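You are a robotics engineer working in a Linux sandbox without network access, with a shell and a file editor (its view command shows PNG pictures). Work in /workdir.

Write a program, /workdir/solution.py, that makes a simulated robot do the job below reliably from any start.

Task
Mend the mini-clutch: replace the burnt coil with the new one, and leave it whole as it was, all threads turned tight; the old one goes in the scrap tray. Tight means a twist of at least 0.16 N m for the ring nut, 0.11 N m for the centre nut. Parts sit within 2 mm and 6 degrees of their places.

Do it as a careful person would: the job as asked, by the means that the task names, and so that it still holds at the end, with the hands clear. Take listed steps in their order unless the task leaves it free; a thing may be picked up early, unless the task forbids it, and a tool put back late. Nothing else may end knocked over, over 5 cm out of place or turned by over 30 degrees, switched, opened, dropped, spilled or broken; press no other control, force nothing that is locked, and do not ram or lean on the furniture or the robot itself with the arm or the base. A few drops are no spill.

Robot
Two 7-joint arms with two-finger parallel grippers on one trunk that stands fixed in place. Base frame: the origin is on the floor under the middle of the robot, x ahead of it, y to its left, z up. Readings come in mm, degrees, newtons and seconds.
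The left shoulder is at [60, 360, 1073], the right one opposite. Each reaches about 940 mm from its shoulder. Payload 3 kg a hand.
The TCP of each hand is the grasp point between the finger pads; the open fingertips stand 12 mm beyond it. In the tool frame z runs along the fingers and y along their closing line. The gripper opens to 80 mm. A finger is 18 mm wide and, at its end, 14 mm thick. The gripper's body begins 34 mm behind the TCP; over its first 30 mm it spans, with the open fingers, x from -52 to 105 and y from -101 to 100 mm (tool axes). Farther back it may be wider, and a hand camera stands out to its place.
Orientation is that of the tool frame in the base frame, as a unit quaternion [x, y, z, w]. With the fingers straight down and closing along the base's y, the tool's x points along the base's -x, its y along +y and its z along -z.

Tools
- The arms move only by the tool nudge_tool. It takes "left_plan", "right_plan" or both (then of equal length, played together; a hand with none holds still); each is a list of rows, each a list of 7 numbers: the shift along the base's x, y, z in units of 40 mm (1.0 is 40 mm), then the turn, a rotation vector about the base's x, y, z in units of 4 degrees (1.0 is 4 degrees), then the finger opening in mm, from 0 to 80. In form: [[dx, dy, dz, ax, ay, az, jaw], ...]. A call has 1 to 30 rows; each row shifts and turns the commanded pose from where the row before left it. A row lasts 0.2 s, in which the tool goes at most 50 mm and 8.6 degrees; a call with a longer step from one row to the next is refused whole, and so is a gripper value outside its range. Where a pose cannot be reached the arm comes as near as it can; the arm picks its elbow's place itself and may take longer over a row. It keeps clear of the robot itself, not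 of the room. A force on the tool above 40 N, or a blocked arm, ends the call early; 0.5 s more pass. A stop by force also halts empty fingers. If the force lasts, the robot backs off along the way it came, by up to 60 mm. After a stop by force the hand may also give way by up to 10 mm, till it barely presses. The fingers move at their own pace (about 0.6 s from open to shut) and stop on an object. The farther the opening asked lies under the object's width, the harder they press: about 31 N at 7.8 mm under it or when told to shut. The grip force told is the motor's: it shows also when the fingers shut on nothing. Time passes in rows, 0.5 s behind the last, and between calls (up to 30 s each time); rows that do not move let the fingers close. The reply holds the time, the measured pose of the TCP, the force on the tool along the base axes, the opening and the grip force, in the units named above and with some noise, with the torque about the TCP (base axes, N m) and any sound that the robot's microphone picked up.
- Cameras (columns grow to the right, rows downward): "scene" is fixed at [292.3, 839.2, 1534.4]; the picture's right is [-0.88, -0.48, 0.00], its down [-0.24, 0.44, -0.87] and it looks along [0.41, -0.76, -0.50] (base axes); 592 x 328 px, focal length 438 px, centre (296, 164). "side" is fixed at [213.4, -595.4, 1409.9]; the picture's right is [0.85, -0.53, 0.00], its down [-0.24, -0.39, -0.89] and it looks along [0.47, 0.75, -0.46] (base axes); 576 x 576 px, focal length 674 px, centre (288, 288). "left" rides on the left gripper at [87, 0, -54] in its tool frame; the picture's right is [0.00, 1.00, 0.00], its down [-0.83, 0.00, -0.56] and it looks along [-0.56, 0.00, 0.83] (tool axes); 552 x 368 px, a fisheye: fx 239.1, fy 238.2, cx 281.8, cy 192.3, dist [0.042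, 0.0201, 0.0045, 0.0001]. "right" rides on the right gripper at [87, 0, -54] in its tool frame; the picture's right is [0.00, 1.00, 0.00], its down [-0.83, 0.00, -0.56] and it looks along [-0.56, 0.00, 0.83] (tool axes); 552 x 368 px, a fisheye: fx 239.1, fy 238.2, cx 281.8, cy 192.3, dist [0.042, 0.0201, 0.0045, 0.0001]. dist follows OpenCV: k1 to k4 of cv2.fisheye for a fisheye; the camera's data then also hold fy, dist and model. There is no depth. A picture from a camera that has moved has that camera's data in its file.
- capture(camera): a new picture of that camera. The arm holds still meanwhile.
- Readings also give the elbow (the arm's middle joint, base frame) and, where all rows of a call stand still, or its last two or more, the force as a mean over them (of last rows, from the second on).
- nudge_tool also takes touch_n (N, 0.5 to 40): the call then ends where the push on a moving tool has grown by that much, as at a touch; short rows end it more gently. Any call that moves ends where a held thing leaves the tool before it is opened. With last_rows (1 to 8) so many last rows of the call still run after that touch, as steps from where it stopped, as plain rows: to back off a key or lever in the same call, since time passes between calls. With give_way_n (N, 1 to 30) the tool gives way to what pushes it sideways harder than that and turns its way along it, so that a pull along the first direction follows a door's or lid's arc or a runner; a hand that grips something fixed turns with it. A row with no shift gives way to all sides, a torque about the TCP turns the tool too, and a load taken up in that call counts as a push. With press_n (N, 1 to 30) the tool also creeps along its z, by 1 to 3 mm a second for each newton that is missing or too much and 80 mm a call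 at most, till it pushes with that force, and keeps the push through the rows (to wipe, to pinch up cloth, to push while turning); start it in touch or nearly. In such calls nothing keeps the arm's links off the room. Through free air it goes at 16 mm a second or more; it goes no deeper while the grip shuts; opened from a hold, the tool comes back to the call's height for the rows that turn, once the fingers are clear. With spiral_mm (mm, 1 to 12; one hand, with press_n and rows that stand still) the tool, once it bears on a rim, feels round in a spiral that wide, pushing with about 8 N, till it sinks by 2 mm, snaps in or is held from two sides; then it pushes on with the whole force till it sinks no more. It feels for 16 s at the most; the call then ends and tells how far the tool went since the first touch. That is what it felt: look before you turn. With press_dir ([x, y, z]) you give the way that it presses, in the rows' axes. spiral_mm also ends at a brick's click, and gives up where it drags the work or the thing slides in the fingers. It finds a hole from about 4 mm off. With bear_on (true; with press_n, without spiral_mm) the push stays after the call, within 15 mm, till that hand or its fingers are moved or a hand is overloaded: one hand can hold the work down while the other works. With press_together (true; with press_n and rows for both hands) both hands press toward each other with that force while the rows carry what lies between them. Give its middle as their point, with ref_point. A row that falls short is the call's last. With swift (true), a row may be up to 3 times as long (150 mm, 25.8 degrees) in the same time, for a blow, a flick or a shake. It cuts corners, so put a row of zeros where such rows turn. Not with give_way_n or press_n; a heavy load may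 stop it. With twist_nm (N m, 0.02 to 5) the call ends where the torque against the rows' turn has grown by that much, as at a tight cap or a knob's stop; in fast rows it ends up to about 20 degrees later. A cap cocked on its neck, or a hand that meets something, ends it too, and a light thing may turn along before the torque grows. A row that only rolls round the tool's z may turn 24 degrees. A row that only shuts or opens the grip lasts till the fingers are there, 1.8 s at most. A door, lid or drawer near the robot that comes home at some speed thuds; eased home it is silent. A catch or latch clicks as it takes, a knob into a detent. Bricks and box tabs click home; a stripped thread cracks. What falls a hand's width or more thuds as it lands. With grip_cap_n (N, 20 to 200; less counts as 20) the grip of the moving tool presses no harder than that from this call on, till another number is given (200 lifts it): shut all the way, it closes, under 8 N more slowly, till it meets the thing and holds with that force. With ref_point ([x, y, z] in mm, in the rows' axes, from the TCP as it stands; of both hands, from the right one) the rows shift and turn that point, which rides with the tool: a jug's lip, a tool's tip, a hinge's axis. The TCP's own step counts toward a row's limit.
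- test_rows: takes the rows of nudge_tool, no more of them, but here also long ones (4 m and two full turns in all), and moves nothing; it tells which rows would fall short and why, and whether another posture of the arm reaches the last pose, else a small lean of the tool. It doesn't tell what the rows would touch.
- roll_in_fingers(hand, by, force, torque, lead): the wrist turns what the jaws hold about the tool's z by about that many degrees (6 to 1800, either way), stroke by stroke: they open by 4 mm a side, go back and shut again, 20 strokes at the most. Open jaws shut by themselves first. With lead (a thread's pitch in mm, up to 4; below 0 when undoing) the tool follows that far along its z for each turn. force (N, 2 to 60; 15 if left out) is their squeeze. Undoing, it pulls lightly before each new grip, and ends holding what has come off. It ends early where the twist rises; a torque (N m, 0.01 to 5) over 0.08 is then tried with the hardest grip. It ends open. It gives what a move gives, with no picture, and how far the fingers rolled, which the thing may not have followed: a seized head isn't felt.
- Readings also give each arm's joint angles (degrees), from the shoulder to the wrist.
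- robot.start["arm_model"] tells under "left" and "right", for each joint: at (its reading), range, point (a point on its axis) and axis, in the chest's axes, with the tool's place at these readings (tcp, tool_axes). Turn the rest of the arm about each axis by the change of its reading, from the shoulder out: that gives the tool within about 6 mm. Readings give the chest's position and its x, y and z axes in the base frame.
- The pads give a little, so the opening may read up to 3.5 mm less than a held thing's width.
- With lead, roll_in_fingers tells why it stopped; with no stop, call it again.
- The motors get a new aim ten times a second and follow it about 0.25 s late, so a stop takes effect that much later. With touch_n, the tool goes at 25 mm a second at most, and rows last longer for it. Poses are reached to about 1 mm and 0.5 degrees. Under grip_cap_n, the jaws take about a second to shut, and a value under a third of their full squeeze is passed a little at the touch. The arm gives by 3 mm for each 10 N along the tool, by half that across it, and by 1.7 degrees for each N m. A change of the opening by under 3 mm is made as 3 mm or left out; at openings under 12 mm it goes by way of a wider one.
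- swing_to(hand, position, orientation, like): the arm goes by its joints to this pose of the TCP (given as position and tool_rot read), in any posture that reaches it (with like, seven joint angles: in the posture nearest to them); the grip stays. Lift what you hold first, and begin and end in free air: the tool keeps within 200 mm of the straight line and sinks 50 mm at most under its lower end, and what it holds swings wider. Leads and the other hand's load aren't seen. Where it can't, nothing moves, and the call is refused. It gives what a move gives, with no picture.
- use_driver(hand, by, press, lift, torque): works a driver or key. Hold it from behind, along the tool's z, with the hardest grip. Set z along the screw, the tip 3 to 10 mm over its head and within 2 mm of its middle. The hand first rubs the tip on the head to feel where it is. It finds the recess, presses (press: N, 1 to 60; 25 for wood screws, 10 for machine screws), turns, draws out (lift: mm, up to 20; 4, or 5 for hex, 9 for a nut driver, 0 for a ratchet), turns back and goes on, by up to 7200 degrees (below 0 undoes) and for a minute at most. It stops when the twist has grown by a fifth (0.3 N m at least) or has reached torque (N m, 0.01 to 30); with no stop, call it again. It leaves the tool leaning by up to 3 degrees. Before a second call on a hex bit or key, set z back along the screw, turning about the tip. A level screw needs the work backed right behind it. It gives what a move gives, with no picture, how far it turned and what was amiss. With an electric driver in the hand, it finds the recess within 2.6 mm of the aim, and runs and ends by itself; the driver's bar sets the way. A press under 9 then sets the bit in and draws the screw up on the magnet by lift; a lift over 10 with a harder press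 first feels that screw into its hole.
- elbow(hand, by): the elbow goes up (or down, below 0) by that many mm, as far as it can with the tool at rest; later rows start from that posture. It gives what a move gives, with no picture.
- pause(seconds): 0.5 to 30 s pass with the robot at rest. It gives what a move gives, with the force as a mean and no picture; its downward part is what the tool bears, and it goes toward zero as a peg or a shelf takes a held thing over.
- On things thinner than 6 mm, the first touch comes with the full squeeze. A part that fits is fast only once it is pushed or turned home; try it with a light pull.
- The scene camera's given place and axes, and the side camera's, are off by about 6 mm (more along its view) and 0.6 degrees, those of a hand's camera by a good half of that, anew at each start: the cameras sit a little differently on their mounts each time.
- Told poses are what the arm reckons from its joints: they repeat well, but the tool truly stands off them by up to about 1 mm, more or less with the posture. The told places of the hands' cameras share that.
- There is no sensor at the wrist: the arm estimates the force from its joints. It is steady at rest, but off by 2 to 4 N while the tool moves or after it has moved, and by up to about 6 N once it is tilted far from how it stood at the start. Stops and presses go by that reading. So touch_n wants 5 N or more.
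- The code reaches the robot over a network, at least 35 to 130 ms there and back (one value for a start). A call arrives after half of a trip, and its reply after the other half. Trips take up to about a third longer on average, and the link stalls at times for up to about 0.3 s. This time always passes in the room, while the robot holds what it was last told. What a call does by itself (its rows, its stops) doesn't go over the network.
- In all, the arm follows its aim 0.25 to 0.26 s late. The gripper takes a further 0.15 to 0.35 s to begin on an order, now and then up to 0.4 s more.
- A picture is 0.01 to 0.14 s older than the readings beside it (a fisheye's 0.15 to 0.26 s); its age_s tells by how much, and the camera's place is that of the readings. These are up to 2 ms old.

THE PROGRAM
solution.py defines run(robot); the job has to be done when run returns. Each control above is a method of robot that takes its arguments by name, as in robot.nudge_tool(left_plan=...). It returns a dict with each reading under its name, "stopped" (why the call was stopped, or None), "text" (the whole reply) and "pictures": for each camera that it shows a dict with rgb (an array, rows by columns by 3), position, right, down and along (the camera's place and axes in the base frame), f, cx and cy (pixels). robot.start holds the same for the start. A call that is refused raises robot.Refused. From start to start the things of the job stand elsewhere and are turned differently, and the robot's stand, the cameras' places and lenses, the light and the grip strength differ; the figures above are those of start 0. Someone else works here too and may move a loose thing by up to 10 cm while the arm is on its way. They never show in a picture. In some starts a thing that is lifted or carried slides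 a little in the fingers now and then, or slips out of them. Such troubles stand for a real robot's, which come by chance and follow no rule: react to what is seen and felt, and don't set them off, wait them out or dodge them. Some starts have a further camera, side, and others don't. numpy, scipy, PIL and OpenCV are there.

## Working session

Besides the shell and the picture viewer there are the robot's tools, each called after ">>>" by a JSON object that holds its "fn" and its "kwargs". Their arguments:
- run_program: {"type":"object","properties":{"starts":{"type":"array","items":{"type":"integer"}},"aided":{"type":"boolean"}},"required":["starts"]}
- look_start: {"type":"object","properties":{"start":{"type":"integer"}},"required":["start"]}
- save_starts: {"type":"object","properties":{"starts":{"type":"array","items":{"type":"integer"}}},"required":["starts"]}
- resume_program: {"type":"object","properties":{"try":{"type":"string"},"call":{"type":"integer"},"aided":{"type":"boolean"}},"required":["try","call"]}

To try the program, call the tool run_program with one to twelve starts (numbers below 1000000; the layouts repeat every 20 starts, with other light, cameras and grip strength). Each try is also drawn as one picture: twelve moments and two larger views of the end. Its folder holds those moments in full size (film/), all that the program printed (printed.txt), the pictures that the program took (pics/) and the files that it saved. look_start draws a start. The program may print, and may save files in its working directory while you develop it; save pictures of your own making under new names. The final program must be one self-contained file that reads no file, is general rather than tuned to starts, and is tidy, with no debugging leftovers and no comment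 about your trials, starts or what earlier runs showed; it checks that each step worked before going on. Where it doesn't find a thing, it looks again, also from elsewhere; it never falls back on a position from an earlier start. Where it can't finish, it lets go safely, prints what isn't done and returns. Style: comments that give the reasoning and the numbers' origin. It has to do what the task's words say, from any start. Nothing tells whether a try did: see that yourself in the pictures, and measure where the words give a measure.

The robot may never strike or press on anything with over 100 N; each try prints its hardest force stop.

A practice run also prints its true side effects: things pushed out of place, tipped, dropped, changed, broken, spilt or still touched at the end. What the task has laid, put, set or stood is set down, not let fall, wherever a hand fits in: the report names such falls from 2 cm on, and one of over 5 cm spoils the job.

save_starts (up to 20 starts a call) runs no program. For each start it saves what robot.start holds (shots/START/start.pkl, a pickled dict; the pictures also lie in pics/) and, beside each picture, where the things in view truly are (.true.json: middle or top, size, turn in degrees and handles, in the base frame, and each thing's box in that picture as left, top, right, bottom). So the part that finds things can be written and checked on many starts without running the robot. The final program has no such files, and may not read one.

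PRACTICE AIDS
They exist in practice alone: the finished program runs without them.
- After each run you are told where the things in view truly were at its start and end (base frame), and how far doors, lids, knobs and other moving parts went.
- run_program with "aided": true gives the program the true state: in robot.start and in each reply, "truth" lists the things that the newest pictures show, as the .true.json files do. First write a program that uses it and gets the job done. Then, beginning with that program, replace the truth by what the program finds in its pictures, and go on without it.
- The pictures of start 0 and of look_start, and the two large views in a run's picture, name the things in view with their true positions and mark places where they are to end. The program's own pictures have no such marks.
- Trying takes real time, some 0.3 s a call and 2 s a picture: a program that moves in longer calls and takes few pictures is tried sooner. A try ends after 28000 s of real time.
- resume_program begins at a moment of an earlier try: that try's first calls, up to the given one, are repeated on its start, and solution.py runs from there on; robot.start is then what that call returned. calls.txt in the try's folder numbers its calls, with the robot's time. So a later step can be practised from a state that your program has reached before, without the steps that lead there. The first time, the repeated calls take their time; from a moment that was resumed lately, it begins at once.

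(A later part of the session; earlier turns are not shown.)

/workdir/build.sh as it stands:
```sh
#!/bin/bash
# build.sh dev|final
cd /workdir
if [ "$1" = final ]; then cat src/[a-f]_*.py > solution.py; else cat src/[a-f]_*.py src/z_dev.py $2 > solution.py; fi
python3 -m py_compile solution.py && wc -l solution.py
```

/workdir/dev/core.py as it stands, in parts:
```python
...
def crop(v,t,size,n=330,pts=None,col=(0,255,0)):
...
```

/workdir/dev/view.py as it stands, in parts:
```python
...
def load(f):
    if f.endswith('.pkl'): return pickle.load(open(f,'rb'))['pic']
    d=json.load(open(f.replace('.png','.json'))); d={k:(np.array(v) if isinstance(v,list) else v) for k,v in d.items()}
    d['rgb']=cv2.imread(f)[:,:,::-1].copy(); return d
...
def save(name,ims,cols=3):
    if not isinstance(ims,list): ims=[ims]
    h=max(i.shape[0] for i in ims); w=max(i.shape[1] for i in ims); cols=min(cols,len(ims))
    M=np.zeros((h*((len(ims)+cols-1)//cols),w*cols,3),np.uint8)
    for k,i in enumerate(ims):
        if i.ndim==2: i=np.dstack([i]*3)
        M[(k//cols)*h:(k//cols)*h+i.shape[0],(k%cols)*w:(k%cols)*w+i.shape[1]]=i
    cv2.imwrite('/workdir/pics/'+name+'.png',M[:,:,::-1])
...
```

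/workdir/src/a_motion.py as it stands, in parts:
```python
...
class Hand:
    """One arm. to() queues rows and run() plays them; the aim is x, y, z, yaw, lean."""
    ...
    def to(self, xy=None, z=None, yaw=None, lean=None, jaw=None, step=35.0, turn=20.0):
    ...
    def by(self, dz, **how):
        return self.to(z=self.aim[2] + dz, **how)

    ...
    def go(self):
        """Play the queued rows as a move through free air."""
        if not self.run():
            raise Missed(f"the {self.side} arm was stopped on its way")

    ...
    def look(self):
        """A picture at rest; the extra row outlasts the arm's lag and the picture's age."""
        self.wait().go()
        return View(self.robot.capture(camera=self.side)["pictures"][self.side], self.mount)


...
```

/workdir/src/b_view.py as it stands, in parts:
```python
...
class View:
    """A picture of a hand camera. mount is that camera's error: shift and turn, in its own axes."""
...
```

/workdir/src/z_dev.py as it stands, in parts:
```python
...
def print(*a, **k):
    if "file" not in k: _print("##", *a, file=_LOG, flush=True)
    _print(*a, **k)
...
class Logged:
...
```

>>> {"fn": "run_program", "kwargs": {"starts": [21,24,27,33,35,39], "aided": true}}

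```text
start 21: the program ran to its end; ended at 413 s after 208 calls; force stops 0; side effects: cl pulley is still touched; picture: runs/027_start21/film.png
truly, at the start (base frame, mm): new coil middle [791.0, -103.0, 852.0], turned -96.0 degrees; six-rib pulley middle [720.0, 90.0, 992.0], turned -90.0 degrees; clutch plate middle [720.0, 90.0, 1013.0], turned -90.0 degrees; dust cap middle [720.0, 90.0, 1036.0], turned -90.0 degrees; burnt coil middle [705.0, 90.0, 982.0], turned -90.0 degrees; scrap top [615.0, -140.0, 844.0], turned -90.0 degrees
truly, at the end (base frame, mm): new coil middle [791.0, -103.0, 852.0], turned -96.0 degrees; six-rib pulley middle [688.0, 411.0, 1080.0], turned -90.0 degrees; gap shim middle [595.0, 155.0, 857.0], turned -89.0 degrees; clutch plate middle [583.0, 386.0, 853.0], turned -90.0 degrees; ring nut middle [688.0, 295.0, 845.0], turned 67.0 degrees; centre nut middle [614.0, 293.0, 845.0], turned 60.0 degrees; dust cap middle [553.0, 251.0, 849.0], turned -90.0 degrees; burnt coil middle [705.0, 90.0, 982.0], turned -90.0 degrees; scrap top [615.0, -140.0, 844.0], turned -90.0 degrees; scrap tray middle [615.0, -140.0, 855.0], turned -90.0 degrees; leaflet middle [929.0, 194.0, 973.0], turned -81.0 degrees
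truly, parts that move: spare ring pliers grip turns from 0 (shut) to 9 (open) degrees: -0 at the start, -0 to -0 on the way, -0 at the end
the place for the pulley is not free; trying again
the place for the pulley is not free; trying again
the place for the pulley is not free; trying again
Stopped: there is no room on the table.
The left hand is not clear: there is no room on the table.
Not done: take off the pulley; find the new coil; put the burnt coil in the scrap tray; fit the new coil; clear the right hand; fit the pulley; fit the ring nut; fit the gap shim; fit the clutch plate; fit the centre nut; fit the dust cap; clear the left hand.

start 24: the program ran to its end; ended at 454 s after 227 calls; force stops 0; side effects: cl pulley is still touched; picture: runs/027_start24/film.png
truly, at the start (base frame, mm): new coil middle [770.0, -92.0, 852.0], turned -101.0 degrees; six-rib pulley middle [720.0, 90.0, 992.0], turned -90.0 degrees; clutch plate middle [720.0, 90.0, 1013.0], turned -90.0 degrees; dust cap middle [720.0, 90.0, 1036.0], turned -90.0 degrees; burnt coil middle [705.0, 90.0, 982.0], turned -90.0 degrees; scrap top [615.0, -140.0, 844.0], turned -90.0 degrees
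truly, at the end (base frame, mm): new coil middle [770.0, -92.0, 852.0], turned -101.0 degrees; six-rib pulley middle [698.0, 294.0, 1079.0], turned -90.0 degrees; gap shim middle [595.0, 155.0, 857.0], turned -91.0 degrees; clutch plate middle [583.0, 390.0, 853.0], turned -90.0 degrees; ring nut middle [688.0, 295.0, 845.0], turned 66.0 degrees; centre nut middle [613.0, 295.0, 845.0], turned 60.0 degrees; dust cap middle [553.0, 250.0, 849.0], turned -90.0 degrees; burnt coil middle [705.0, 90.0, 982.0], turned -90.0 degrees; scrap top [615.0, -140.0, 844.0], turned -90.0 degrees; scrap tray middle [615.0, -140.0, 855.0], turned -90.0 degrees; leaflet middle [991.0, 35.0, 973.0], turned -80.0 degrees
truly, parts that move: spare ring pliers grip turns from 0 (shut) to 9 (open) degrees: -0 at the start, -0 to -0 on the way, -0 at the end
the place for the pulley is not free; trying again
the place for the pulley is not free; trying again
the place for the pulley is not free; trying again
the place for the pulley is not free; trying again
the place for the pulley is not free; trying again
Stopped: there is no room on the table.
The left hand is not clear: there is no room on the table.
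Not done: take off the pulley; find the new coil; put the burnt coil in the scrap tray; fit the new coil; clear the right hand; fit the pulley; fit the ring nut; fit the gap shim; fit the clutch plate; fit the centre nut; fit the dust cap; clear the left hand.

start 27: the program ran to its end; ended at 429 s after 217 calls; force stops 0; side effects: cl pulley is still touched; picture: runs/027_start27/film.png
truly, at the start (base frame, mm): new coil middle [768.0, -64.0, 852.0], turned -116.0 degrees; six-rib pulley middle [720.0, 140.0, 992.0], turned -90.0 degrees; clutch plate middle [720.0, 140.0, 1013.0], turned -90.0 degrees; dust cap middle [720.0, 140.0, 1036.0], turned -90.0 degrees; burnt coil middle [705.0, 140.0, 982.0], turned -90.0 degrees; scrap top [615.0, -90.0, 844.0], turned -90.0 degrees
truly, at the end (base frame, mm): new coil middle [768.0, -64.0, 852.0], turned -116.0 degrees; six-rib pulley middle [781.0, 339.0, 1080.0], turned -90.0 degrees; gap shim middle [595.0, 206.0, 857.0], turned -88.0 degrees; clutch plate middle [587.0, 439.0, 853.0], turned -90.0 degrees; ring nut middle [691.0, 343.0, 845.0], turned 66.0 degrees; centre nut middle [616.0, 344.0, 845.0], turned 60.0 degrees; dust cap middle [555.0, 298.0, 849.0], turned -90.0 degrees; burnt coil middle [705.0, 140.0, 982.0], turned -90.0 degrees; scrap top [615.0, -90.0, 844.0], turned -90.0 degrees; leaflet middle [962.0, 251.0, 973.0], turned -101.0 degrees; scrap tray middle [615.0, -90.0, 855.0], turned -90.0 degrees
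truly, parts that move: spare ring pliers grip turns from 0 (shut) to 9 (open) degrees: -0 at the start, -0 to -0 on the way, -0 at the end
the place for the pulley is not free; trying again
the place for the pulley is not free; trying again
the place for the pulley is not free; trying again
the place for the pulley is not free; trying again
the place for the pulley is not free; trying again
Stopped: there is no room on the table.
The left hand is not clear: there is no room on the table.
Not done: take off the pulley; find the new coil; put the burnt coil in the scrap tray; fit the new coil; clear the right hand; fit the pulley; fit the ring nut; fit the gap shim; fit the clutch plate; fit the centre nut; fit the dust cap; clear the left hand.

start 33: the program ran to its end; ended at 430 s after 217 calls; force stops 0; side effects: cl pulley is still touched; picture: runs/027_start33/film.png
truly, at the start (base frame, mm): new coil middle [765.0, -143.0, 852.0], turned -87.0 degrees; six-rib pulley middle [720.0, 90.0, 992.0], turned -90.0 degrees; clutch plate middle [720.0, 90.0, 1013.0], turned -90.0 degrees; dust cap middle [720.0, 90.0, 1036.0], turned -90.0 degrees; burnt coil middle [705.0, 90.0, 982.0], turned -90.0 degrees; scrap top [615.0, -140.0, 844.0], turned -90.0 degrees
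truly, at the end (base frame, mm): new coil middle [765.0, -143.0, 852.0], turned -87.0 degrees; six-rib pulley middle [783.0, 284.0, 1080.0], turned -90.0 degrees; gap shim middle [595.0, 155.0, 857.0], turned -86.0 degrees; clutch plate middle [583.0, 389.0, 853.0], turned -90.0 degrees; ring nut middle [688.0, 294.0, 845.0], turned 67.0 degrees; centre nut middle [613.0, 294.0, 845.0], turned 60.0 degrees; dust cap middle [553.0, 249.0, 849.0], turned -90.0 degrees; burnt coil middle [705.0, 90.0, 982.0], turned -90.0 degrees; scrap top [615.0, -140.0, 844.0], turned -90.0 degrees; leaflet middle [967.0, 148.0, 973.0], turned -100.0 degrees; scrap tray middle [615.0, -140.0, 855.0], turned -90.0 degrees
truly, parts that move: spare ring pliers grip turns from 0 (shut) to 9 (open) degrees: -0 at the start, -0 to -0 on the way, -0 at the end
the place for the pulley is not free; trying again
the place for the pulley is not free; trying again
the place for the pulley is not free; trying again
the place for the pulley is not free; trying again
Stopped: there is no room on the table.
The left hand is not clear: there is no room on the table.
Not done: take off the pulley; find the new coil; put the burnt coil in the scrap tray; fit the new coil; clear the right hand; fit the pulley; fit the ring nut; fit the gap shim; fit the clutch plate; fit the centre nut; fit the dust cap; clear the left hand.

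start 35: the program ran to its end; ended at 409 s after 201 calls; force stops 0; side effects: cl pulley is still touched; picture: runs/027_start35/film.png
truly, at the start (base frame, mm): new coil middle [784.0, -188.0, 852.0], turned -112.0 degrees; six-rib pulley middle [720.0, 40.0, 992.0], turned -90.0 degrees; clutch plate middle [720.0, 40.0, 1013.0], turned -90.0 degrees; dust cap middle [720.0, 40.0, 1036.0], turned -90.0 degrees; burnt coil middle [705.0, 40.0, 982.0], turned -90.0 degrees; scrap top [615.0, -190.0, 844.0], turned -90.0 degrees
truly, at the end (base frame, mm): new coil middle [784.0, -188.0, 852.0], turned -112.0 degrees; six-rib pulley middle [774.0, 245.0, 1080.0], turned -90.0 degrees; gap shim middle [596.0, 105.0, 857.0], turned -90.0 degrees; clutch plate middle [584.0, 339.0, 853.0], turned -90.0 degrees; ring nut middle [689.0, 245.0, 845.0], turned 66.0 degrees; centre nut middle [613.0, 244.0, 845.0], turned 60.0 degrees; dust cap middle [553.0, 200.0, 849.0], turned -90.0 degrees; burnt coil middle [705.0, 40.0, 982.0], turned -90.0 degrees; scrap top [615.0, -190.0, 844.0], turned -90.0 degrees; leaflet middle [927.0, 149.0, 973.0], turned -92.0 degrees; scrap tray middle [615.0, -190.0, 855.0], turned -90.0 degrees
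truly, parts that move: spare ring pliers grip turns from 0 (shut) to 9 (open) degrees: -0 at the start, -0 to -0 on the way, -0 at the end
the place for the pulley is not free; trying again
the place for the pulley is not free; trying again
the place for the pulley is not free; trying again
the place for the pulley is not free; trying again
Stopped: there is no room on the table.
The left hand is not clear: there is no room on the table.
Not done: take off the pulley; find the new coil; put the burnt coil in the scrap tray; fit the new coil; clear the right hand; fit the pulley; fit the ring nut; fit the gap shim; fit the clutch plate; fit the centre nut; fit the dust cap; clear the left hand.

start 39: the program ran to its end; ended at 364 s after 183 calls; force stops 0; side effects: none; picture: runs/027_start39/film.png
truly, at the start (base frame, mm): new coil middle [759.0, -140.0, 852.0], turned -83.0 degrees; six-rib pulley middle [720.0, 90.0, 992.0], turned -90.0 degrees; clutch plate middle [720.0, 90.0, 1013.0], turned -90.0 degrees; dust cap middle [720.0, 90.0, 1036.0], turned -90.0 degrees; burnt coil middle [705.0, 90.0, 982.0], turned -90.0 degrees; scrap top [615.0, -140.0, 844.0], turned -90.0 degrees
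truly, at the end (base frame, mm): new coil middle [759.0, -140.0, 852.0], turned -83.0 degrees; six-rib pulley middle [720.0, 90.0, 992.0], turned -90.0 degrees; gap shim middle [720.0, 89.0, 1028.0], turned -90.0 degrees; clutch plate middle [584.0, 388.0, 853.0], turned -90.0 degrees; ring nut middle [720.0, 90.0, 1013.0], turned -90.0 degrees; centre nut middle [614.0, 293.0, 845.0], turned 60.0 degrees; dust cap middle [554.0, 248.0, 849.0], turned -91.0 degrees; burnt coil middle [705.0, 90.0, 982.0], turned -90.0 degrees; scrap top [615.0, -140.0, 844.0], turned -90.0 degrees; leaflet middle [976.0, 32.0, 973.0], turned -81.0 degrees; scrap tray middle [615.0, -140.0, 855.0], turned -90.0 degrees
truly, parts that move: spare ring pliers grip turns from 0 (shut) to 9 (open) degrees: -0 at the start, -0 to -0 on the way, -0 at the end
the jaws read 19.6 mm on the gap shim; trying again
the jaws read 22.7 mm on the gap shim; trying again
the jaws read 26.4 mm on the gap shim; trying again
the jaws read 26.6 mm on the gap shim; trying again
the jaws read 26.6 mm on the gap shim; trying again
the jaws read 26.6 mm on the gap shim; trying again
Stopped: six tries with the gap shim have failed.
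Not done: take off the gap shim; take off the ring nut; take off the pulley; find the new coil; put the burnt coil in the scrap tray; fit the new coil; clear the right hand; fit the pulley; fit the ring nut; fit the gap shim; fit the clutch plate; fit the centre nut; fit the dust cap; clear the left hand.
```

```bash
cd /workdir && grep -n "gapshim" runs/027_start39/log.txt | cut -c1-250 | head -50; grep '>>' runs/027_start39/log.txt | grep -v fit_edges | cut -c1-150
```

```text
164:138 t=275.3 settle<grasp gapshim l n=23 d=[ 136.3 -297.8  134. ] jaw=48  p=[719.1, 90.3, 1038.8] ypr=[-0.2  0.   0. ] F=[1.8, 0.5, 2.6] T=-0.13 w=47.7 g=0.0  
165:139 t=276.5 settle<grasp gapshim l n=2 d=[ 0.8 -0.2  2.3] jaw=48  p=[720.6, 89.7, 1041.1] ypr=[-0.2 -0.1 -0.1] F=[0.5, 0.1, -0.1] T=-0.13 w=47.7 g=0.1  
166:140 t=277.5 settle<grasp gapshim l n=2 d=[-0.7  0.4 -1.5] jaw=48  p=[719.6, 90.7, 1039.8] ypr=[-0.2  0.   0. ] F=[-0.1, -0.9, 1.4] T=-0.17 w=47.7 g=0.1  
167:141 t=278.5 settle<grasp gapshim l n=2 d=[ 0.3 -0.6  0.3] jaw=48  p=[720.0, 89.9, 1039.9] ypr=[-0.2  0.   0. ] F=[0.2, 0.1, -0.3] T=-0.1 w=47.7 g=0.0  
168:142 t=279.9 feel_down<grasp gapshim l n=4 d=[-0.1  0.2 -9.3] jaw=48 {'touch_n': 7} p=[719.6, 90.0, 1030.2] ypr=[-0.2  0.   0. ] F=[0.4, -1.4, 0.9] T=-0.06 w=47.7 g=0.0  
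169:143 t=285.8 shut<clasp gapshim l n=2 d=[0.3 0.1 0.4] jaw=0 {'grip_cap_n': 20} p=[720.6, 93.6, 1036.8] ypr=[ 0.1 -0.1 -0.3] F=[-2.2, 8.2, 8.9] T=-0.12 w=19.6 g=17.1  
170:144 t=287.8 clasp<grasp gapshim l n=1 d=[0. 0. 0.] jaw=48  p=[720.7, 94.7, 1038.4] ypr=[ 0.2  0.3 -0.7] F=[1.6, -1.0, -1.2] T=-0.08 w=48.0 g=0.1  
172:145 t=290.6 settle<grasp gapshim l n=11 d=[ 0.  0. 12.] jaw=48  p=[720.0, 89.8, 1043.1] ypr=[-0.3  0.1 -0. ] F=[0.0, -0.2, 0.3] T=-0.04 w=48.0 g=0.1  
173:146 t=291.6 settle<grasp gapshim l n=2 d=[-0.1  0.3 -2. ] jaw=48  p=[720.0, 89.8, 1041.2] ypr=[-0.3  0.1 -0. ] F=[0.9, -0.2, 1.9] T=-0.14 w=48.0 g=0.1  
174:147 t=292.7 settle<grasp gapshim l n=2 d=[-0.1  0.3 -1.6] jaw=48  p=[719.5, 90.8, 1039.2] ypr=[-0.3  0.1 -0. ] F=[1.6, -0.1, 2.1] T=-0.05 w=48.0 g=0.1  
175:148 t=293.7 settle<grasp gapshim l n=2 d=[ 0.4 -0.7  0.9] jaw=48  p=[720.0, 89.7, 1040.2] ypr=[-0.3  0.1 -0. ] F=[2.0, -0.5, 0.1] T=0.04 w=48.0 g=0.1  
176:149 t=294.7 settle<grasp gapshim l n=2 d=[-0.1  0.4 -0.6] jaw=48  p=[720.0, 89.8, 1040.2] ypr=[-0.3  0.1 -0. ] F=[2.0, -0.6, 0.1] T=0.05 w=48.0 g=0.0  
177:150 t=296.1 feel_down<grasp gapshim l n=4 d=[-0.1  0.3 -9.6] jaw=48 {'touch_n': 7} p=[720.1, 90.2, 1029.4] ypr=[-0.3  0.1 -0. ] F=[1.4, 0.1, 2.7] T=-0.08 w=48.0 g=0.0  
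178:151 t=301.9 shut<clasp gapshim l n=2 d=[-0.2 -0.1  1.2] jaw=0 {'grip_cap_n': 20} p=[719.9, 91.5, 1033.9] ypr=[-0.3 -0.1 -0.8] F=[-2.5, 3.8, 3.4] T=0.01 w=22.7 g=18.5  
179:152 t=303.6 clasp<grasp gapshim l n=1 d=[0. 0. 0.] jaw=48  p=[719.9, 91.2, 1033.6] ypr=[-0.2 -0.1 -0.8] F=[0.5, 1.5, 1.2] T=0.02 w=47.5 g=0.1  
181:153 t=306.4 settle<grasp gapshim l n=11 d=[ 0.  0. 12.] jaw=48  p=[719.5, 90.4, 1043.5] ypr=[-0.2 -0.1  0. ] F=[1.4, 0.6, 0.6] T=-0.03 w=47.5 g=0.1  
182:154 t=307.4 settle<grasp gapshim l n=2 d=[ 0.4 -0.3 -2.4] jaw=48  p=[719.7, 90.3, 1040.7] ypr=[-0.2 -0.1  0. ] F=[-0.3, -1.0, 0.2] T=-0.02 w=47.5 g=0.0  
183:155 t=308.9 feel_down<grasp gapshim l n=4 d=[  0.2  -0.2 -10.1] jaw=48 {'touch_n': 7} p=[720.5, 89.7, 1031.3] ypr=[-0.2 -0.1  0. ] F=[-0.4, -0.2, 1.5] T=-0.1 w=47.5 g=0.1  
184:156 t=314.7 shut<clasp gapshim l n=2 d=[-0.6  0.4 -0.7] jaw=0 {'grip_cap_n': 20} p=[719.5, 89.3, 1030.9] ypr=[-0.3  0.2 -1.1] F=[-0.9, -1.4, 2.2] T=-0.09 w=26.4 g=19.2  
185:157 t=315.7 clasp<grasp gapshim l n=1 d=[0. 0. 0.] jaw=48  p=[719.4, 90.9, 1030.2] ypr=[-0.3 -0.1 -0.2] F=[0.9, -0.2, -1.2] T=0.0 w=47.5 g=0.0  
187:158 t=318.5 settle<grasp gapshim l n=11 d=[ 0.  0. 12.] jaw=48  p=[719.5, 90.4, 1042.8] ypr=[-0.3 -0.1 -0.2] F=[0.9, 0.0, 2.7] T=0.09 w=47.5 g=0.0  
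188:159 t=319.5 settle<grasp gapshim l n=2 d=[ 0.4 -0.3 -1.7] jaw=48  p=[720.3, 91.0, 1040.5] ypr=[-0.3 -0.1 -0.2] F=[0.6, -0.8, 1.2] T=0.02 w=47.5 g=0.2  
189:160 t=320.6 settle<grasp gapshim l n=2 d=[-0.4 -0.9 -0.9] jaw=48  p=[719.9, 89.4, 1039.6] ypr=[-0.3 -0.1 -0.1] F=[1.8, 0.5, 1.5] T=0.05 w=47.5 g=0.0  
190:161 t=321.6 settle<grasp gapshim l n=2 d=[0.  0.7 0.5] jaw=48  p=[719.3, 90.1, 1040.6] ypr=[-0.3 -0.1 -0.2] F=[2.2, -0.8, 0.1] T=0.05 w=47.5 g=0.1  
191:162 t=322.6 settle<grasp gapshim l n=2 d=[ 0.6  0.  -1. ] jaw=48  p=[720.4, 89.7, 1039.6] ypr=[-0.3 -0.1 -0.2] F=[0.7, 0.1, -0.1] T=-0.02 w=47.5 g=0.0  
192:163 t=324.0 feel_down<grasp gapshim l n=4 d=[-0.5  0.4 -9. ] jaw=48 {'touch_n': 7} p=[719.2, 90.4, 1030.7] ypr=[-0.5 -0.1 -0.1] F=[1.0, -0.5, 1.0] T=-0.12 w=47.5 g=0.1  
193:164 t=329.9 shut<clasp gapshim l n=2 d=[ 0.7 -0.3 -0.1] jaw=0 {'grip_cap_n': 20} p=[720.5, 90.0, 1031.2] ypr=[-0.3  0.2 -1. ] F=[-0.2, 1.1, 1.3] T=-0.15 w=26.6 g=19.1  
194:165 t=330.9 clasp<grasp gapshim l n=1 d=[0. 0. 0.] jaw=48  p=[720.2, 90.3, 1030.4] ypr=[-0.3 -0.  -0.2] F=[1.4, 0.3, 1.1] T=-0.16 w=47.7 g=0.0  
196:166 t=333.7 settle<grasp gapshim l n=11 d=[ 0.  0. 12.] jaw=48  p=[720.5, 89.8, 1042.3] ypr=[-0.3 -0.  -0.2] F=[0.3, -0.1, 2.4] T=-0.02 w=47.7 g=0.1  
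197:167 t=334.7 settle<grasp gapshim l n=2 d=[-0.6  0.3 -1.2] jaw=48  p=[719.9, 91.0, 1040.9] ypr=[-0.3 -0.  -0.2] F=[0.6, -0.1, 1.7] T=0.03 w=47.7 g=0.1  
198:168 t=335.8 settle<grasp gapshim l n=2 d=[ 0.  -0.9 -1.3] jaw=48  p=[719.6, 89.2, 1039.9] ypr=[-0.3 -0.  -0.2] F=[0.6, 0.1, 1.8] T=-0.05 w=47.7 g=0.0  
199:169 t=336.8 settle<grasp gapshim l n=2 d=[0.3 0.9 0.2] jaw=48  p=[719.8, 90.6, 1040.0] ypr=[-0.3 -0.  -0.2] F=[0.4, 0.6, 0.2] T=0.03 w=47.7 g=0.0  
200:170 t=337.8 settle<grasp gapshim l n=2 d=[ 0.1 -0.5 -0.4] jaw=48  p=[720.8, 89.6, 1040.1] ypr=[-0.3 -0.  -0.2] F=[1.7, 0.4, 0.8] T=-0.01 w=47.7 g=0.0  
201:171 t=339.2 feel_down<grasp gapshim l n=4 d=[-0.9  0.5 -9.5] jaw=48 {'touch_n': 7} p=[719.8, 90.4, 1030.4] ypr=[-0.3 -0.  -0.2] F=[0.4, -0.1, 0.8] T=-0.08 w=47.7 g=0.0  
202:172 t=345.0 shut<clasp gapshim l n=2 d=[ 0.1 -0.3  0.2] jaw=0 {'grip_cap_n': 20} p=[719.6, 89.2, 1030.8] ypr=[-0.5  0.1 -1.1] F=[-1.5, -1.0, 0.1] T=-0.02 w=26.6 g=19.1  
203:173 t=346.2 clasp<grasp gapshim l n=1 d=[0. 0. 0.] jaw=48  p=[719.8, 90.4, 1030.8] ypr=[-0.5  0.2 -0.1] F=[0.4, 0.6, 0.6] T=-0.08 w=47.5 g=0.1  
205:174 t=349.1 settle<grasp gapshim l n=11 d=[ 0.  0. 12.] jaw=48  p=[719.3, 89.9, 1042.4] ypr=[-0.5  0.2 -0.1] F=[0.8, 0.6, 1.6] T=-0.01 w=47.5 g=0.0  
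206:175 t=350.1 settle<grasp gapshim l n=2 d=[ 0.6  0.2 -1.3] jaw=48  p=[720.2, 90.5, 1041.6] ypr=[-0.5  0.2 -0.1] F=[0.3, 0.1, 3.0] T=-0.12 w=47.5 g=0.1  
207:176 t=351.1 settle<grasp gapshim l n=2 d=[-0.3 -0.4 -2. ] jaw=48  p=[719.9, 89.2, 1039.5] ypr=[-0.5  0.2 -0.1] F=[1.1, 0.1, 1.5] T=0.06 w=47.5 g=0.1  
208:177 t=352.1 settle<grasp gapshim l n=2 d=[0.  0.9 0.6] jaw=48  p=[720.2, 90.6, 1039.6] ypr=[-0.5  0.2 -0.1] F=[0.1, -0.2, 0.2] T=0.07 w=47.5 g=0.1  
209:178 t=353.1 settle<grasp gapshim l n=2 d=[-0.3 -0.5  0. ] jaw=48  p=[719.3, 90.0, 1039.4] ypr=[-0.5  0.2 -0.1] F=[0.8, -1.2, 0.6] T=0.03 w=47.5 g=0.1  
210:179 t=354.4 feel_down<grasp gapshim l n=3 d=[ 0.6  0.1 -8.8] jaw=48 {'touch_n': 7} p=[719.7, 90.4, 1030.9] ypr=[-0.5  0.2 -0.1] F=[0.2, 0.1, 2.2] T=0.06 w=47.5 g=0.2  
211:180 t=360.2 shut<clasp gapshim l n=2 d=[ 0.2 -0.3 -0.3] jaw=0 {'grip_cap_n': 20} p=[720.2, 90.0, 1031.3] ypr=[-0.5 -0.1 -1.1] F=[-0.2, 2.3, 4.0] T=-0.07 w=26.6 g=17.6  
212:181 t=361.4 clasp<grasp gapshim l n=1 d=[0. 0. 0.] jaw=48  p=[720.1, 89.6, 1030.9] ypr=[-0.5  0.   0. ] F=[0.5, -0.2, -0.9] T=-0.02 w=47.7 g=0.2  
   >> find_cap [ 723.21   93.1  1030.41]
   >> calibrate [ -2.38  -1.27  -5.65  -0.17   0.04  -0.24 840.47] [653.21 343.1 ] 837.4098560238053
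   >> calibrate [  2.79  -2.18   1.47  -0.13  -0.26   0.01 840.09] [ 623.21 -346.9 ] 840.4702527243865
   >> find_cap None
   >> find_cap [ 720.67   90.67 1033.24]
   >> base_heading 0.1999999999999993
   >> top_of clutch plate -0.17
   >> centre_on dust cap [719.9  90.1]
   >> find_part shim's peg [596.3  154.85]
   >> centre_on shim's peg [594.65 154.87]
   >> grasp dust cap ahead -0.2 w 24.2
   >> lower dust cap above 0.8
   >> find_part dust cap [554.55 248.3 ]
   >> park dust cap [553.4 248.1] bias [1.15 0.2 ]
   >> grasp centre nut ahead -0.2 w 13.9
   >> lower centre nut above -0.7
   >> find_part centre nut [615.63 294.05]
   >> park centre nut [613.33 293.1 ] bias [2.3  0.95]
   >> grasp clutch plate ahead -0.4 w 57.9
   >> lower clutch plate above -1.5
   >> find_part clutch plate [584.   388.25]
   >> park clutch plate [583.6 387.9] bias [0.4  0.35]
```

```bash
cd /workdir && for s in 21 24 27 33 35; do echo == $s; grep -E "gapshim|gap shim" runs/027_start$s/log.txt | cut -c1-230 | grep -E "feel_down|shut|>>|pick_from"; done
```

```text
== 21
143 t=270.1 feel_down<grasp gapshim l n=4 d=[  0.   -0.2 -10.3] jaw=48 {'touch_n': 7} p=[720.2, 89.7, 1030.9] ypr=[-0.3 -0.2  0.2] F=[0.0, 0.2, 0.0] T=0.1 w=47.7 g=0.0  
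144 t=272.1 shut<clasp gapshim l n=2 d=[-0.1  0.   0. ] jaw=0 {'grip_cap_n': 20} p=[720.1, 89.6, 1030.8] ypr=[-0.3 -0.3  0.2] F=[-0.1, -0.1, 0.3] T=0.04 w=33.9 g=20.6  
   >> grasp gap shim ahead 0.0 w 33.9
145 t=273.5 pick_from_shaft<_carry2 gapshim l n=4 d=[ 0.  0. 32.] jaw=0  p=[720.2, 90.1, 1062.8] ypr=[-0.3 -0.3  0.2] F=[-1.4, -0.2, 0.5] T=-0.05 w=33.9 g=21.1  
148 t=280.6 feel_down<lower gapshim l n=6 d=[ -0.2   0.  -11.8] jaw=0 {'touch_n': 5} p=[595.6, 154.8, 866.0] ypr=[-0.3 -0.3  0.2] F=[0.0, 0.6, 0.6] T=0.07 w=33.9 g=20.3 TOUCH 
149 t=281.6 feel_down<lower gapshim l n=2 d=[-0.5 -0.1 -1.6] jaw=0 {'touch_n': 5} p=[595.1, 155.3, 866.1] ypr=[ 0.2 -0.1 -0.2] F=[0.2, 0.5, 2.7] T=0.1 w=33.9 g=20.5  
   >> lower gap shim above -0.8
   >> find_part gap shim [594.15 155.6 ]
   >> park gap shim [595.1 155.3] bias [-0.95  0.3 ]
== 24
152 t=296.1 feel_down<grasp gapshim l n=4 d=[ 0.   0.1 -9.3] jaw=48 {'touch_n': 7} p=[719.7, 89.8, 1030.8] ypr=[-0.  -0.2  0.1] F=[2.7, -1.7, 1.0] T=0.23 w=47.9 g=0.0  
153 t=298.1 shut<clasp gapshim l n=2 d=[ 0.3  0.4 -0.1] jaw=0 {'grip_cap_n': 20} p=[719.6, 90.0, 1030.9] ypr=[-0.  -0.2  0.1] F=[2.4, -1.5, 0.8] T=0.24 w=34.1 g=17.7  
   >> grasp gap shim ahead 0.4 w 34.1
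154 t=299.6 pick_from_shaft<_carry2 gapshim l n=4 d=[ 0.  0. 32.] jaw=0  p=[719.7, 90.0, 1062.6] ypr=[-0.  -0.1  0.1] F=[0.5, -0.9, -1.3] T=0.15 w=34.1 g=17.6  
160 t=309.9 feel_down<lower gapshim l n=6 d=[ -0.5   0.4 -10.5] jaw=0 {'touch_n': 5} p=[594.1, 155.1, 866.5] ypr=[-0.  -0.2  0.1] F=[1.7, 0.8, 0.5] T=0.32 w=34.1 g=17.2 TOUCH 
161 t=311.1 feel_down<lower gapshim l n=3 d=[ 0.5 -0.  -2.3] jaw=0 {'touch_n': 5} p=[594.3, 155.0, 866.5] ypr=[-0.  -0.2  0.1] F=[0.6, 1.2, 4.6] T=0.32 w=34.1 g=17.8  
   >> lower gap shim above -0.2
   >> find_part gap shim [595.75 156.4 ]
   >> park gap shim [594.7 155. ] bias [1.05 1.4 ]
== 27
142 t=276.0 feel_down<grasp gapshim l n=4 d=[ -0.2   0.1 -11.2] jaw=48 {'touch_n': 7} p=[720.2, 140.3, 1029.7] ypr=[-0.2  0.1 -0.1] F=[0.7, 1.6, -0.3] T=-0.05 w=47.9 g=0.1  
143 t=277.6 shut<clasp gapshim l n=2 d=[0.  0.4 0.6] jaw=0 {'grip_cap_n': 20} p=[720.1, 140.7, 1030.8] ypr=[-0.2  0.1 -0.1] F=[-0.1, 1.2, -1.0] T=-0.1 w=33.9 g=18.9  
   >> grasp gap shim ahead 0.1 w 33.9
144 t=278.9 pick_from_shaft<_carry2 gapshim l n=4 d=[ 0.  0. 32.] jaw=0  p=[719.8, 140.8, 1062.4] ypr=[-0.2  0.1 -0.1] F=[-1.4, 0.1, -1.0] T=-0.2 w=33.9 g=18.6  
150 t=289.2 feel_down<lower gapshim l n=6 d=[  0.2   0.3 -10.2] jaw=0 {'touch_n': 5} p=[594.6, 205.4, 866.1] ypr=[-0.1  0.1 -0. ] F=[-1.1, 0.3, -0.4] T=-0.15 w=33.9 g=18.8 TOUCH 
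151 t=290.2 feel_down<lower gapshim l n=2 d=[ 0.1  0.4 -2.3] jaw=0 {'touch_n': 5} p=[594.8, 206.6, 866.2] ypr=[-0.1  0.   0. ] F=[-2.4, -1.0, 3.5] T=-0.2 w=33.9 g=18.4  
   >> lower gap shim above -0.1
   >> find_part gap shim [594.6  205.35]
   >> park gap shim [594.9 206.6] bias [-0.3  -1.25]
== 33
148 t=281.5 feel_down<grasp gapshim l n=3 d=[-0.4 -0.7 -8.3] jaw=48 {'touch_n': 7} p=[719.9, 89.1, 1030.8] ypr=[0.1 0.2 0. ] F=[-0.6, -0.7, 1.4] T=0.14 w=47.9 g=0.2  
149 t=283.5 shut<clasp gapshim l n=2 d=[0.2 0.9 0. ] jaw=0 {'grip_cap_n': 20} p=[720.2, 90.2, 1030.9] ypr=[0.1 0.2 0. ] F=[0.6, -0.3, 1.2] T=0.09 w=34.0 g=19.4  
   >> grasp gap shim ahead -0.1 w 34.0
150 t=284.9 pick_from_shaft<_carry2 gapshim l n=4 d=[ 0.  0. 32.] jaw=0  p=[720.2, 90.5, 1063.0] ypr=[0.1 0.2 0. ] F=[-0.3, -0.4, 1.2] T=0.15 w=34.0 g=18.9  
156 t=295.3 feel_down<lower gapshim l n=6 d=[  0.1  -0.6 -10.5] jaw=0 {'touch_n': 5} p=[596.0, 154.5, 866.4] ypr=[0.1 0.2 0. ] F=[0.7, -0.5, -0.3] T=0.17 w=34.0 g=18.5 TOUCH 
157 t=296.3 feel_down<lower gapshim l n=2 d=[-0.9  0.5 -2.1] jaw=0 {'touch_n': 5} p=[595.0, 155.3, 866.4] ypr=[ 0.1  0.  -0.1] F=[-1.1, -2.5, 2.9] T=0.15 w=34.0 g=19.0  
   >> lower gap shim above -0.4
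   >> find_part gap shim [595.15 156.65]
   >> park gap shim [594.9 155.3] bias [0.25 1.35]
== 35
135 t=265.8 feel_down<grasp gapshim l n=4 d=[  0.1   0.  -10.3] jaw=48 {'touch_n': 7} p=[719.9, 39.9, 1031.1] ypr=[-0.2 -0.  -0.3] F=[0.9, 1.4, 0.7] T=0.0 w=47.7 g=0.0  
136 t=267.8 shut<clasp gapshim l n=2 d=[ 0.1  0.1 -0.2] jaw=0 {'grip_cap_n': 20} p=[719.9, 39.9, 1031.1] ypr=[-0.2 -0.  -0.3] F=[0.8, 1.4, 0.8] T=0.0 w=34.0 g=17.3  
   >> grasp gap shim ahead 0.1 w 34.0
137 t=269.1 pick_from_shaft<_carry2 gapshim l n=4 d=[ 0.  0. 32.] jaw=0  p=[720.0, 39.5, 1062.6] ypr=[-0.2 -0.  -0.3] F=[0.3, 2.7, -1.0] T=-0.06 w=34.0 g=17.3  
140 t=276.3 feel_down<lower gapshim l n=7 d=[ -0.2  -0.  -12.1] jaw=0 {'touch_n': 5} p=[595.2, 104.8, 866.5] ypr=[-0.2 -0.1 -0.5] F=[-0.1, 1.2, 1.4] T=0.04 w=34.0 g=17.1  
   >> lower gap shim above -0.4
   >> find_part gap shim [595.25 104.6 ]
   >> park gap shim [595.3 104.8] bias [-0.05 -0.2 ]
```

```bash
cd /workdir && ls runs/027_start39 runs/027_start39/film runs/027_start39/pics | head -80; grep -n -i "shim" runs/027_start39/printed.txt | head; sed -n 140,146p runs/027_start39/calls.txt | cut -c1-400
```

```text
runs/027_start39:
c000_start.pkl
c002_calibrate_.pkl
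c004_calibrate_.pkl
c006_calibrate_.pkl
c008_calibrate_.pkl
c010_calibrate_.pkl
c012_calibrate_.pkl
c014_calibrate_.pkl
c016_calibrate_.pkl
c018_calibrate_.pkl
c020_calibrate_.pkl
c022_calibrate_.pkl
c024_calibrate_.pkl
c026_calibrate_.pkl
c028_calibrate_.pkl
c031_measure_.pkl
c033_measure_.pkl
c050_find_peg-look_around_.pkl
c068__carry2-park_dustcap.pkl
c075__carry2-park-look_closely_dustcap.pkl
c109__carry2-park_centrenut.pkl
c117__carry2-park-look_closely_centrenut.pkl
c127__carry2-park_clutchplate.pkl
c137__carry2-park-look_closely_clutchplate.pkl
calls.txt
film
film.png
log.txt
pics
printed.txt
solution.py
state_060_wrapped_dustcap.pk
state_075_wrapped_centrenut.pk
state_117_wrapped_clutchplate.pk
state_137_wrapped_gapshim.pk

runs/027_start39/film:
00_0s.png
01_19s.png
02_49s.png
03_68s.png
04_89s.png
05_115s.png
06_137s.png
07_174s.png
08_209s.png
09_255s.png
10_319s.png
11_364s.png

runs/027_start39/pics:
000_left.json
000_left.png
000_right.json
000_right.png
000_scene.json
000_scene.png
000_side.json
000_side.png
003_left.json
003_left.png
005_left.json
005_left.png
007_left.json
007_left.png
010_left.json
010_left.png
012_left.json
012_left.png
015_left.json
015_left.png
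017_left.json
017_left.png
020_right.json
020_right.png
022_right.json
022_right.png
024_right.json
024_right.png
1:the jaws read 19.6 mm on the gap shim; trying again
2:the jaws read 22.7 mm on the gap shim; trying again
3:the jaws read 26.4 mm on the gap shim; trying again
4:the jaws read 26.6 mm on the gap shim; trying again
5:the jaws read 26.6 mm on the gap shim; trying again
6:the jaws read 26.6 mm on the gap shim; trying again
7:Stopped: six tries with the gap shim have failed.
8:Not done: take off the gap shim; take off the ring nut; take off the pulley; find the new coil; put the burnt coil in the scrap tray; fit the new coil; clear the right hand; fit the pulley; fit the ring nut; fit the gap shim; fit the clutch plate; fit the centre nut; fit the dust cap; clear the left hand.
140 277.5 s nudge_tool
141 278.5 s nudge_tool
142 279.9 s nudge_tool
143 285.8 s nudge_tool
144 287.8 s nudge_tool
145 290.6 s nudge_tool
146 291.6 s nudge_tool
```

View /workdir/runs/027_start39/film.png

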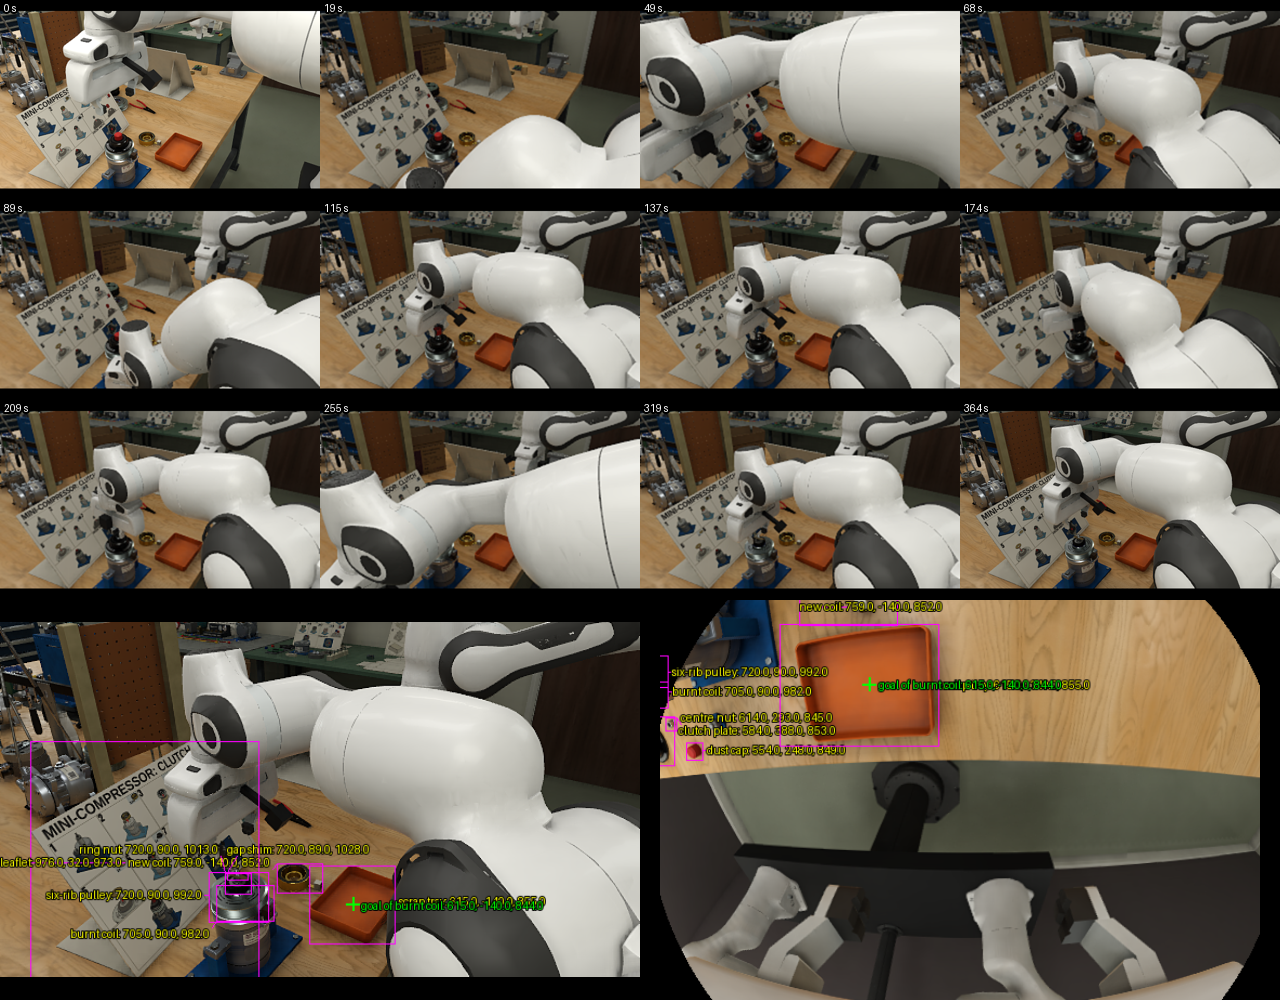

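```bash
cd /workdir && grep -n "clutchplate" runs/027_start39/log.txt | cut -c1-230 | sed -n 5,16p; cat > dev/x1.py <<'E'

def run(robot):
    r = Logged(robot); h = Hand(r, "left"); h.jaw = 48
    def show(tag):
        v = h.look()
        print(tag, [t for t in r.r.capture(camera="left").get("truth", []) if "shim" in t["name"]])
    h.to([720, 90], 1040, 0, 0).go(); show("a")
    h.to([720, 90], 1030.5, 0, 0, step=4).go(); show("b")
    h.to([720, 90], 1045, 0, 0, step=4).to(yaw=-90).go(); show("c")
E
./build.sh dev dev/x1.py
```

```text
44:38 t=65.7 press<top_of clutchplate l n=4 d=[ 0.   0.  17.6] jaw=42  p=[720.1, 91.4, 1051.7] ypr=[-0.1 -0.2  0. ] F=[0.6, -0.8, -2.2] T=-0.14 w=42.0 g=0.0  
139:118 t=240.4 settle<grasp clutchplate l n=20 d=[ 106.6 -203.   154. ] jaw=72  p=[719.2, 89.6, 1046.8] ypr=[ 0.2 -0.3 -0.3] F=[0.4, -0.8, 1.9] T=-0.12 w=71.7 g=0.1  
140:119 t=241.5 settle<grasp clutchplate l n=2 d=[ 0.7  0.5 -1.7] jaw=72  p=[720.2, 90.2, 1044.8] ypr=[ 0.2 -0.3 -0.3] F=[-0.7, -0.2, 1.3] T=-0.01 w=71.7 g=0.1  
141:120 t=242.7 settle<grasp clutchplate l n=2 d=[-0.3 -0.1 -1.2] jaw=72  p=[720.2, 90.2, 1043.8] ypr=[ 0.2 -0.3 -0.3] F=[-0.9, 0.2, 2.2] T=0.08 w=71.7 g=0.0  
142:121 t=243.7 settle<grasp clutchplate l n=2 d=[-0.3 -0.1  0.3] jaw=72  p=[720.2, 90.1, 1043.8] ypr=[ 0.2 -0.3 -0.3] F=[-1.0, 0.4, 2.1] T=0.07 w=71.7 g=0.1  
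143:122 t=244.7 settle<grasp clutchplate l n=2 d=[-0.3  0.  -0.2] jaw=72  p=[719.2, 90.3, 1044.6] ypr=[ 0.2 -0.3 -0.3] F=[-0.1, -0.6, -0.8] T=-0.15 w=71.7 g=0.0  
144:123 t=246.7 feel_down<grasp clutchplate l n=7 d=[  0.7  -0.2 -20.3] jaw=72 {'touch_n': 7} p=[719.6, 90.7, 1024.0] ypr=[ 0.2 -0.2 -0.3] F=[1.0, 0.5, 2.0] T=0.04 w=71.7 g=0.0  
145:124 t=249.4 shut<clasp clutchplate l n=2 d=[ 0.3 -0.6  0.3] jaw=0 {'grip_cap_n': 200} p=[720.3, 89.6, 1024.3] ypr=[ 0.2 -0.2 -0.2] F=[0.9, -0.2, -0.4] T=-0.15 w=57.9 g=39.0  
147:125 t=252.2 pick_from_shaft<_carry2 clutchplate l n=7 d=[ 0.  0. 52.] jaw=0  p=[720.3, 89.3, 1075.6] ypr=[ 0.3 -0.1 -0.2] F=[1.0, -1.0, -3.4] T=-0.02 w=57.9 g=38.4  
148:126 t=255.4 park<_carry2 clutchplate l n=13 d=[-136.7  298.    26. ] jaw=0  p=[583.4, 388.0, 1101.4] ypr=[ 0.3 -0.1 -0.2] F=[1.8, 0.8, -2.3] T=-0.08 w=57.9 g=39.8  
149:127 capture left _carry2-park_clutchplate [('clutch plate', [583.0, 388.0, 1091.0], -90.0, 0)]
150:128 t=258.8 settle<lower clutchplate l n=13 d=[   0.4   -0.  -227. ] jaw=0  p=[584.3, 387.8, 874.6] ypr=[ 0.3 -0.1 -0.2] F=[0.7, -0.4, -1.4] T=-0.07 w=57.9 g=38.9  
1128 solution.py
```

>>> {"fn": "resume_program", "kwargs": {"try": "runs/027_start39", "call": 141, "aided": true}}

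```text
start 39: the program ran to its end; ended at 286 s after 12 calls; force stops 0; side effects: none; picture: runs/028_start39/film.png
truly, at the start (base frame, mm): new coil middle [759.0, -140.0, 852.0], turned -83.0 degrees; six-rib pulley middle [720.0, 90.0, 992.0], turned -90.0 degrees; clutch plate middle [720.0, 90.0, 1013.0], turned -90.0 degrees; dust cap middle [720.0, 90.0, 1036.0], turned -90.0 degrees; burnt coil middle [705.0, 90.0, 982.0], turned -90.0 degrees; scrap top [615.0, -140.0, 844.0], turned -90.0 degrees
truly, at the end (base frame, mm): new coil middle [759.0, -140.0, 852.0], turned -83.0 degrees; six-rib pulley middle [720.0, 90.0, 992.0], turned -90.0 degrees; gap shim middle [720.0, 90.0, 1024.0], turned -88.0 degrees; clutch plate middle [584.0, 388.0, 853.0], turned -90.0 degrees; ring nut middle [720.0, 90.0, 1013.0], turned -90.0 degrees; centre nut middle [614.0, 293.0, 845.0], turned 60.0 degrees; dust cap middle [554.0, 248.0, 849.0], turned -91.0 degrees; burnt coil middle [705.0, 90.0, 982.0], turned -90.0 degrees; scrap top [615.0, -140.0, 844.0], turned -90.0 degrees; leaflet middle [976.0, 32.0, 973.0], turned -81.0 degrees; scrap tray middle [615.0, -140.0, 855.0], turned -90.0 degrees
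truly, parts that move: spare ring pliers grip turns from 0 (shut) to 9 (open) degrees: -0 at the start, -0 to -0 on the way, -0 at the end
a [{'name': 'gap shim', 'centre': [720.0, 90.0, 1024.0], 'size': [35.0, 35.0, 2.0], 'yaw': -88.0, 'tilt': 20, 'foot_top_z': [1017.0, 1031.0]}]
b [{'name': 'gap shim', 'centre': [720.0, 90.0, 1024.0], 'size': [35.0, 35.0, 2.0], 'yaw': -88.0, 'tilt': 20, 'foot_top_z': [1017.0, 1031.0]}]
c [{'name': 'gap shim', 'centre': [720.0, 90.0, 1024.0], 'size': [35.0, 35.0, 2.0], 'yaw': -88.0, 'tilt': 20, 'foot_top_z': [1017.0, 1031.0]}]
```

```bash
cd /workdir && cat > /tmp/t.py <<'E'
exec(open('/workdir/dev/core.py').read())
for f in sorted(glob.glob('runs/027_start39/c*.pkl')):
    d=pickle.load(open(f,'rb'))
    print(f[-50:],[(t['centre'],t.get('tilt')) for t in d.get('truth',[]) if 'shim' in t['name']])
ims=[]
for f in sorted(glob.glob('runs/028_start39/c0*.pkl'))[1:]:
    d=pickle.load(open(f,'rb')); v=View(d['pic'],np.array([-2.38,-1.27,-5.65,-0.17,0.04,-0.24]))
    ims.append(crop(v,[720,90,1024],70,400))
save('shimtilt',ims)
E
python3 /tmp/t.py
cat > dev/x1.py <<'E'

def run(robot):
    r = Logged(robot); h = Hand(r, "left"); h.jaw = 0
    def show(tag):
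        t = r.r.capture(camera="left").get("truth", []) + r.r.capture(camera="scene").get("truth", []) + r.r.capture(camera="right").get("truth", [])
        print(tag, h.pos, [(t["name"], t["centre"], t.get("tilt")) for t in t if "shim" in t["name"]])
    show("a")
    h.by(52, step=8).go(); show("b")
E
./build.sh dev dev/x1.py
```

```text
runs/027_start39/c000_start.pkl []
runs/027_start39/c002_calibrate_.pkl []
runs/027_start39/c004_calibrate_.pkl []
runs/027_start39/c006_calibrate_.pkl []
runs/027_start39/c008_calibrate_.pkl []
runs/027_start39/c010_calibrate_.pkl []
runs/027_start39/c012_calibrate_.pkl []
runs/027_start39/c014_calibrate_.pkl []
runs/027_start39/c016_calibrate_.pkl []
runs/027_start39/c018_calibrate_.pkl []
runs/027_start39/c020_calibrate_.pkl []
runs/027_start39/c022_calibrate_.pkl []
runs/027_start39/c024_calibrate_.pkl []
runs/027_start39/c026_calibrate_.pkl []
runs/027_start39/c028_calibrate_.pkl []
runs/027_start39/c031_measure_.pkl []
runs/027_start39/c033_measure_.pkl []
runs/027_start39/c050_find_peg-look_around_.pkl []
runs/027_start39/c068__carry2-park_dustcap.pkl []
start39/c075__carry2-park-look_closely_dustcap.pkl []
runs/027_start39/c109__carry2-park_centrenut.pkl []
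art39/c117__carry2-park-look_closely_centrenut.pkl []
runs/027_start39/c127__carry2-park_clutchplate.pkl [([720.0, 90.0, 1024.0], 20)]
t39/c137__carry2-park-look_closely_clutchplate.pkl []
1127 solution.py
```

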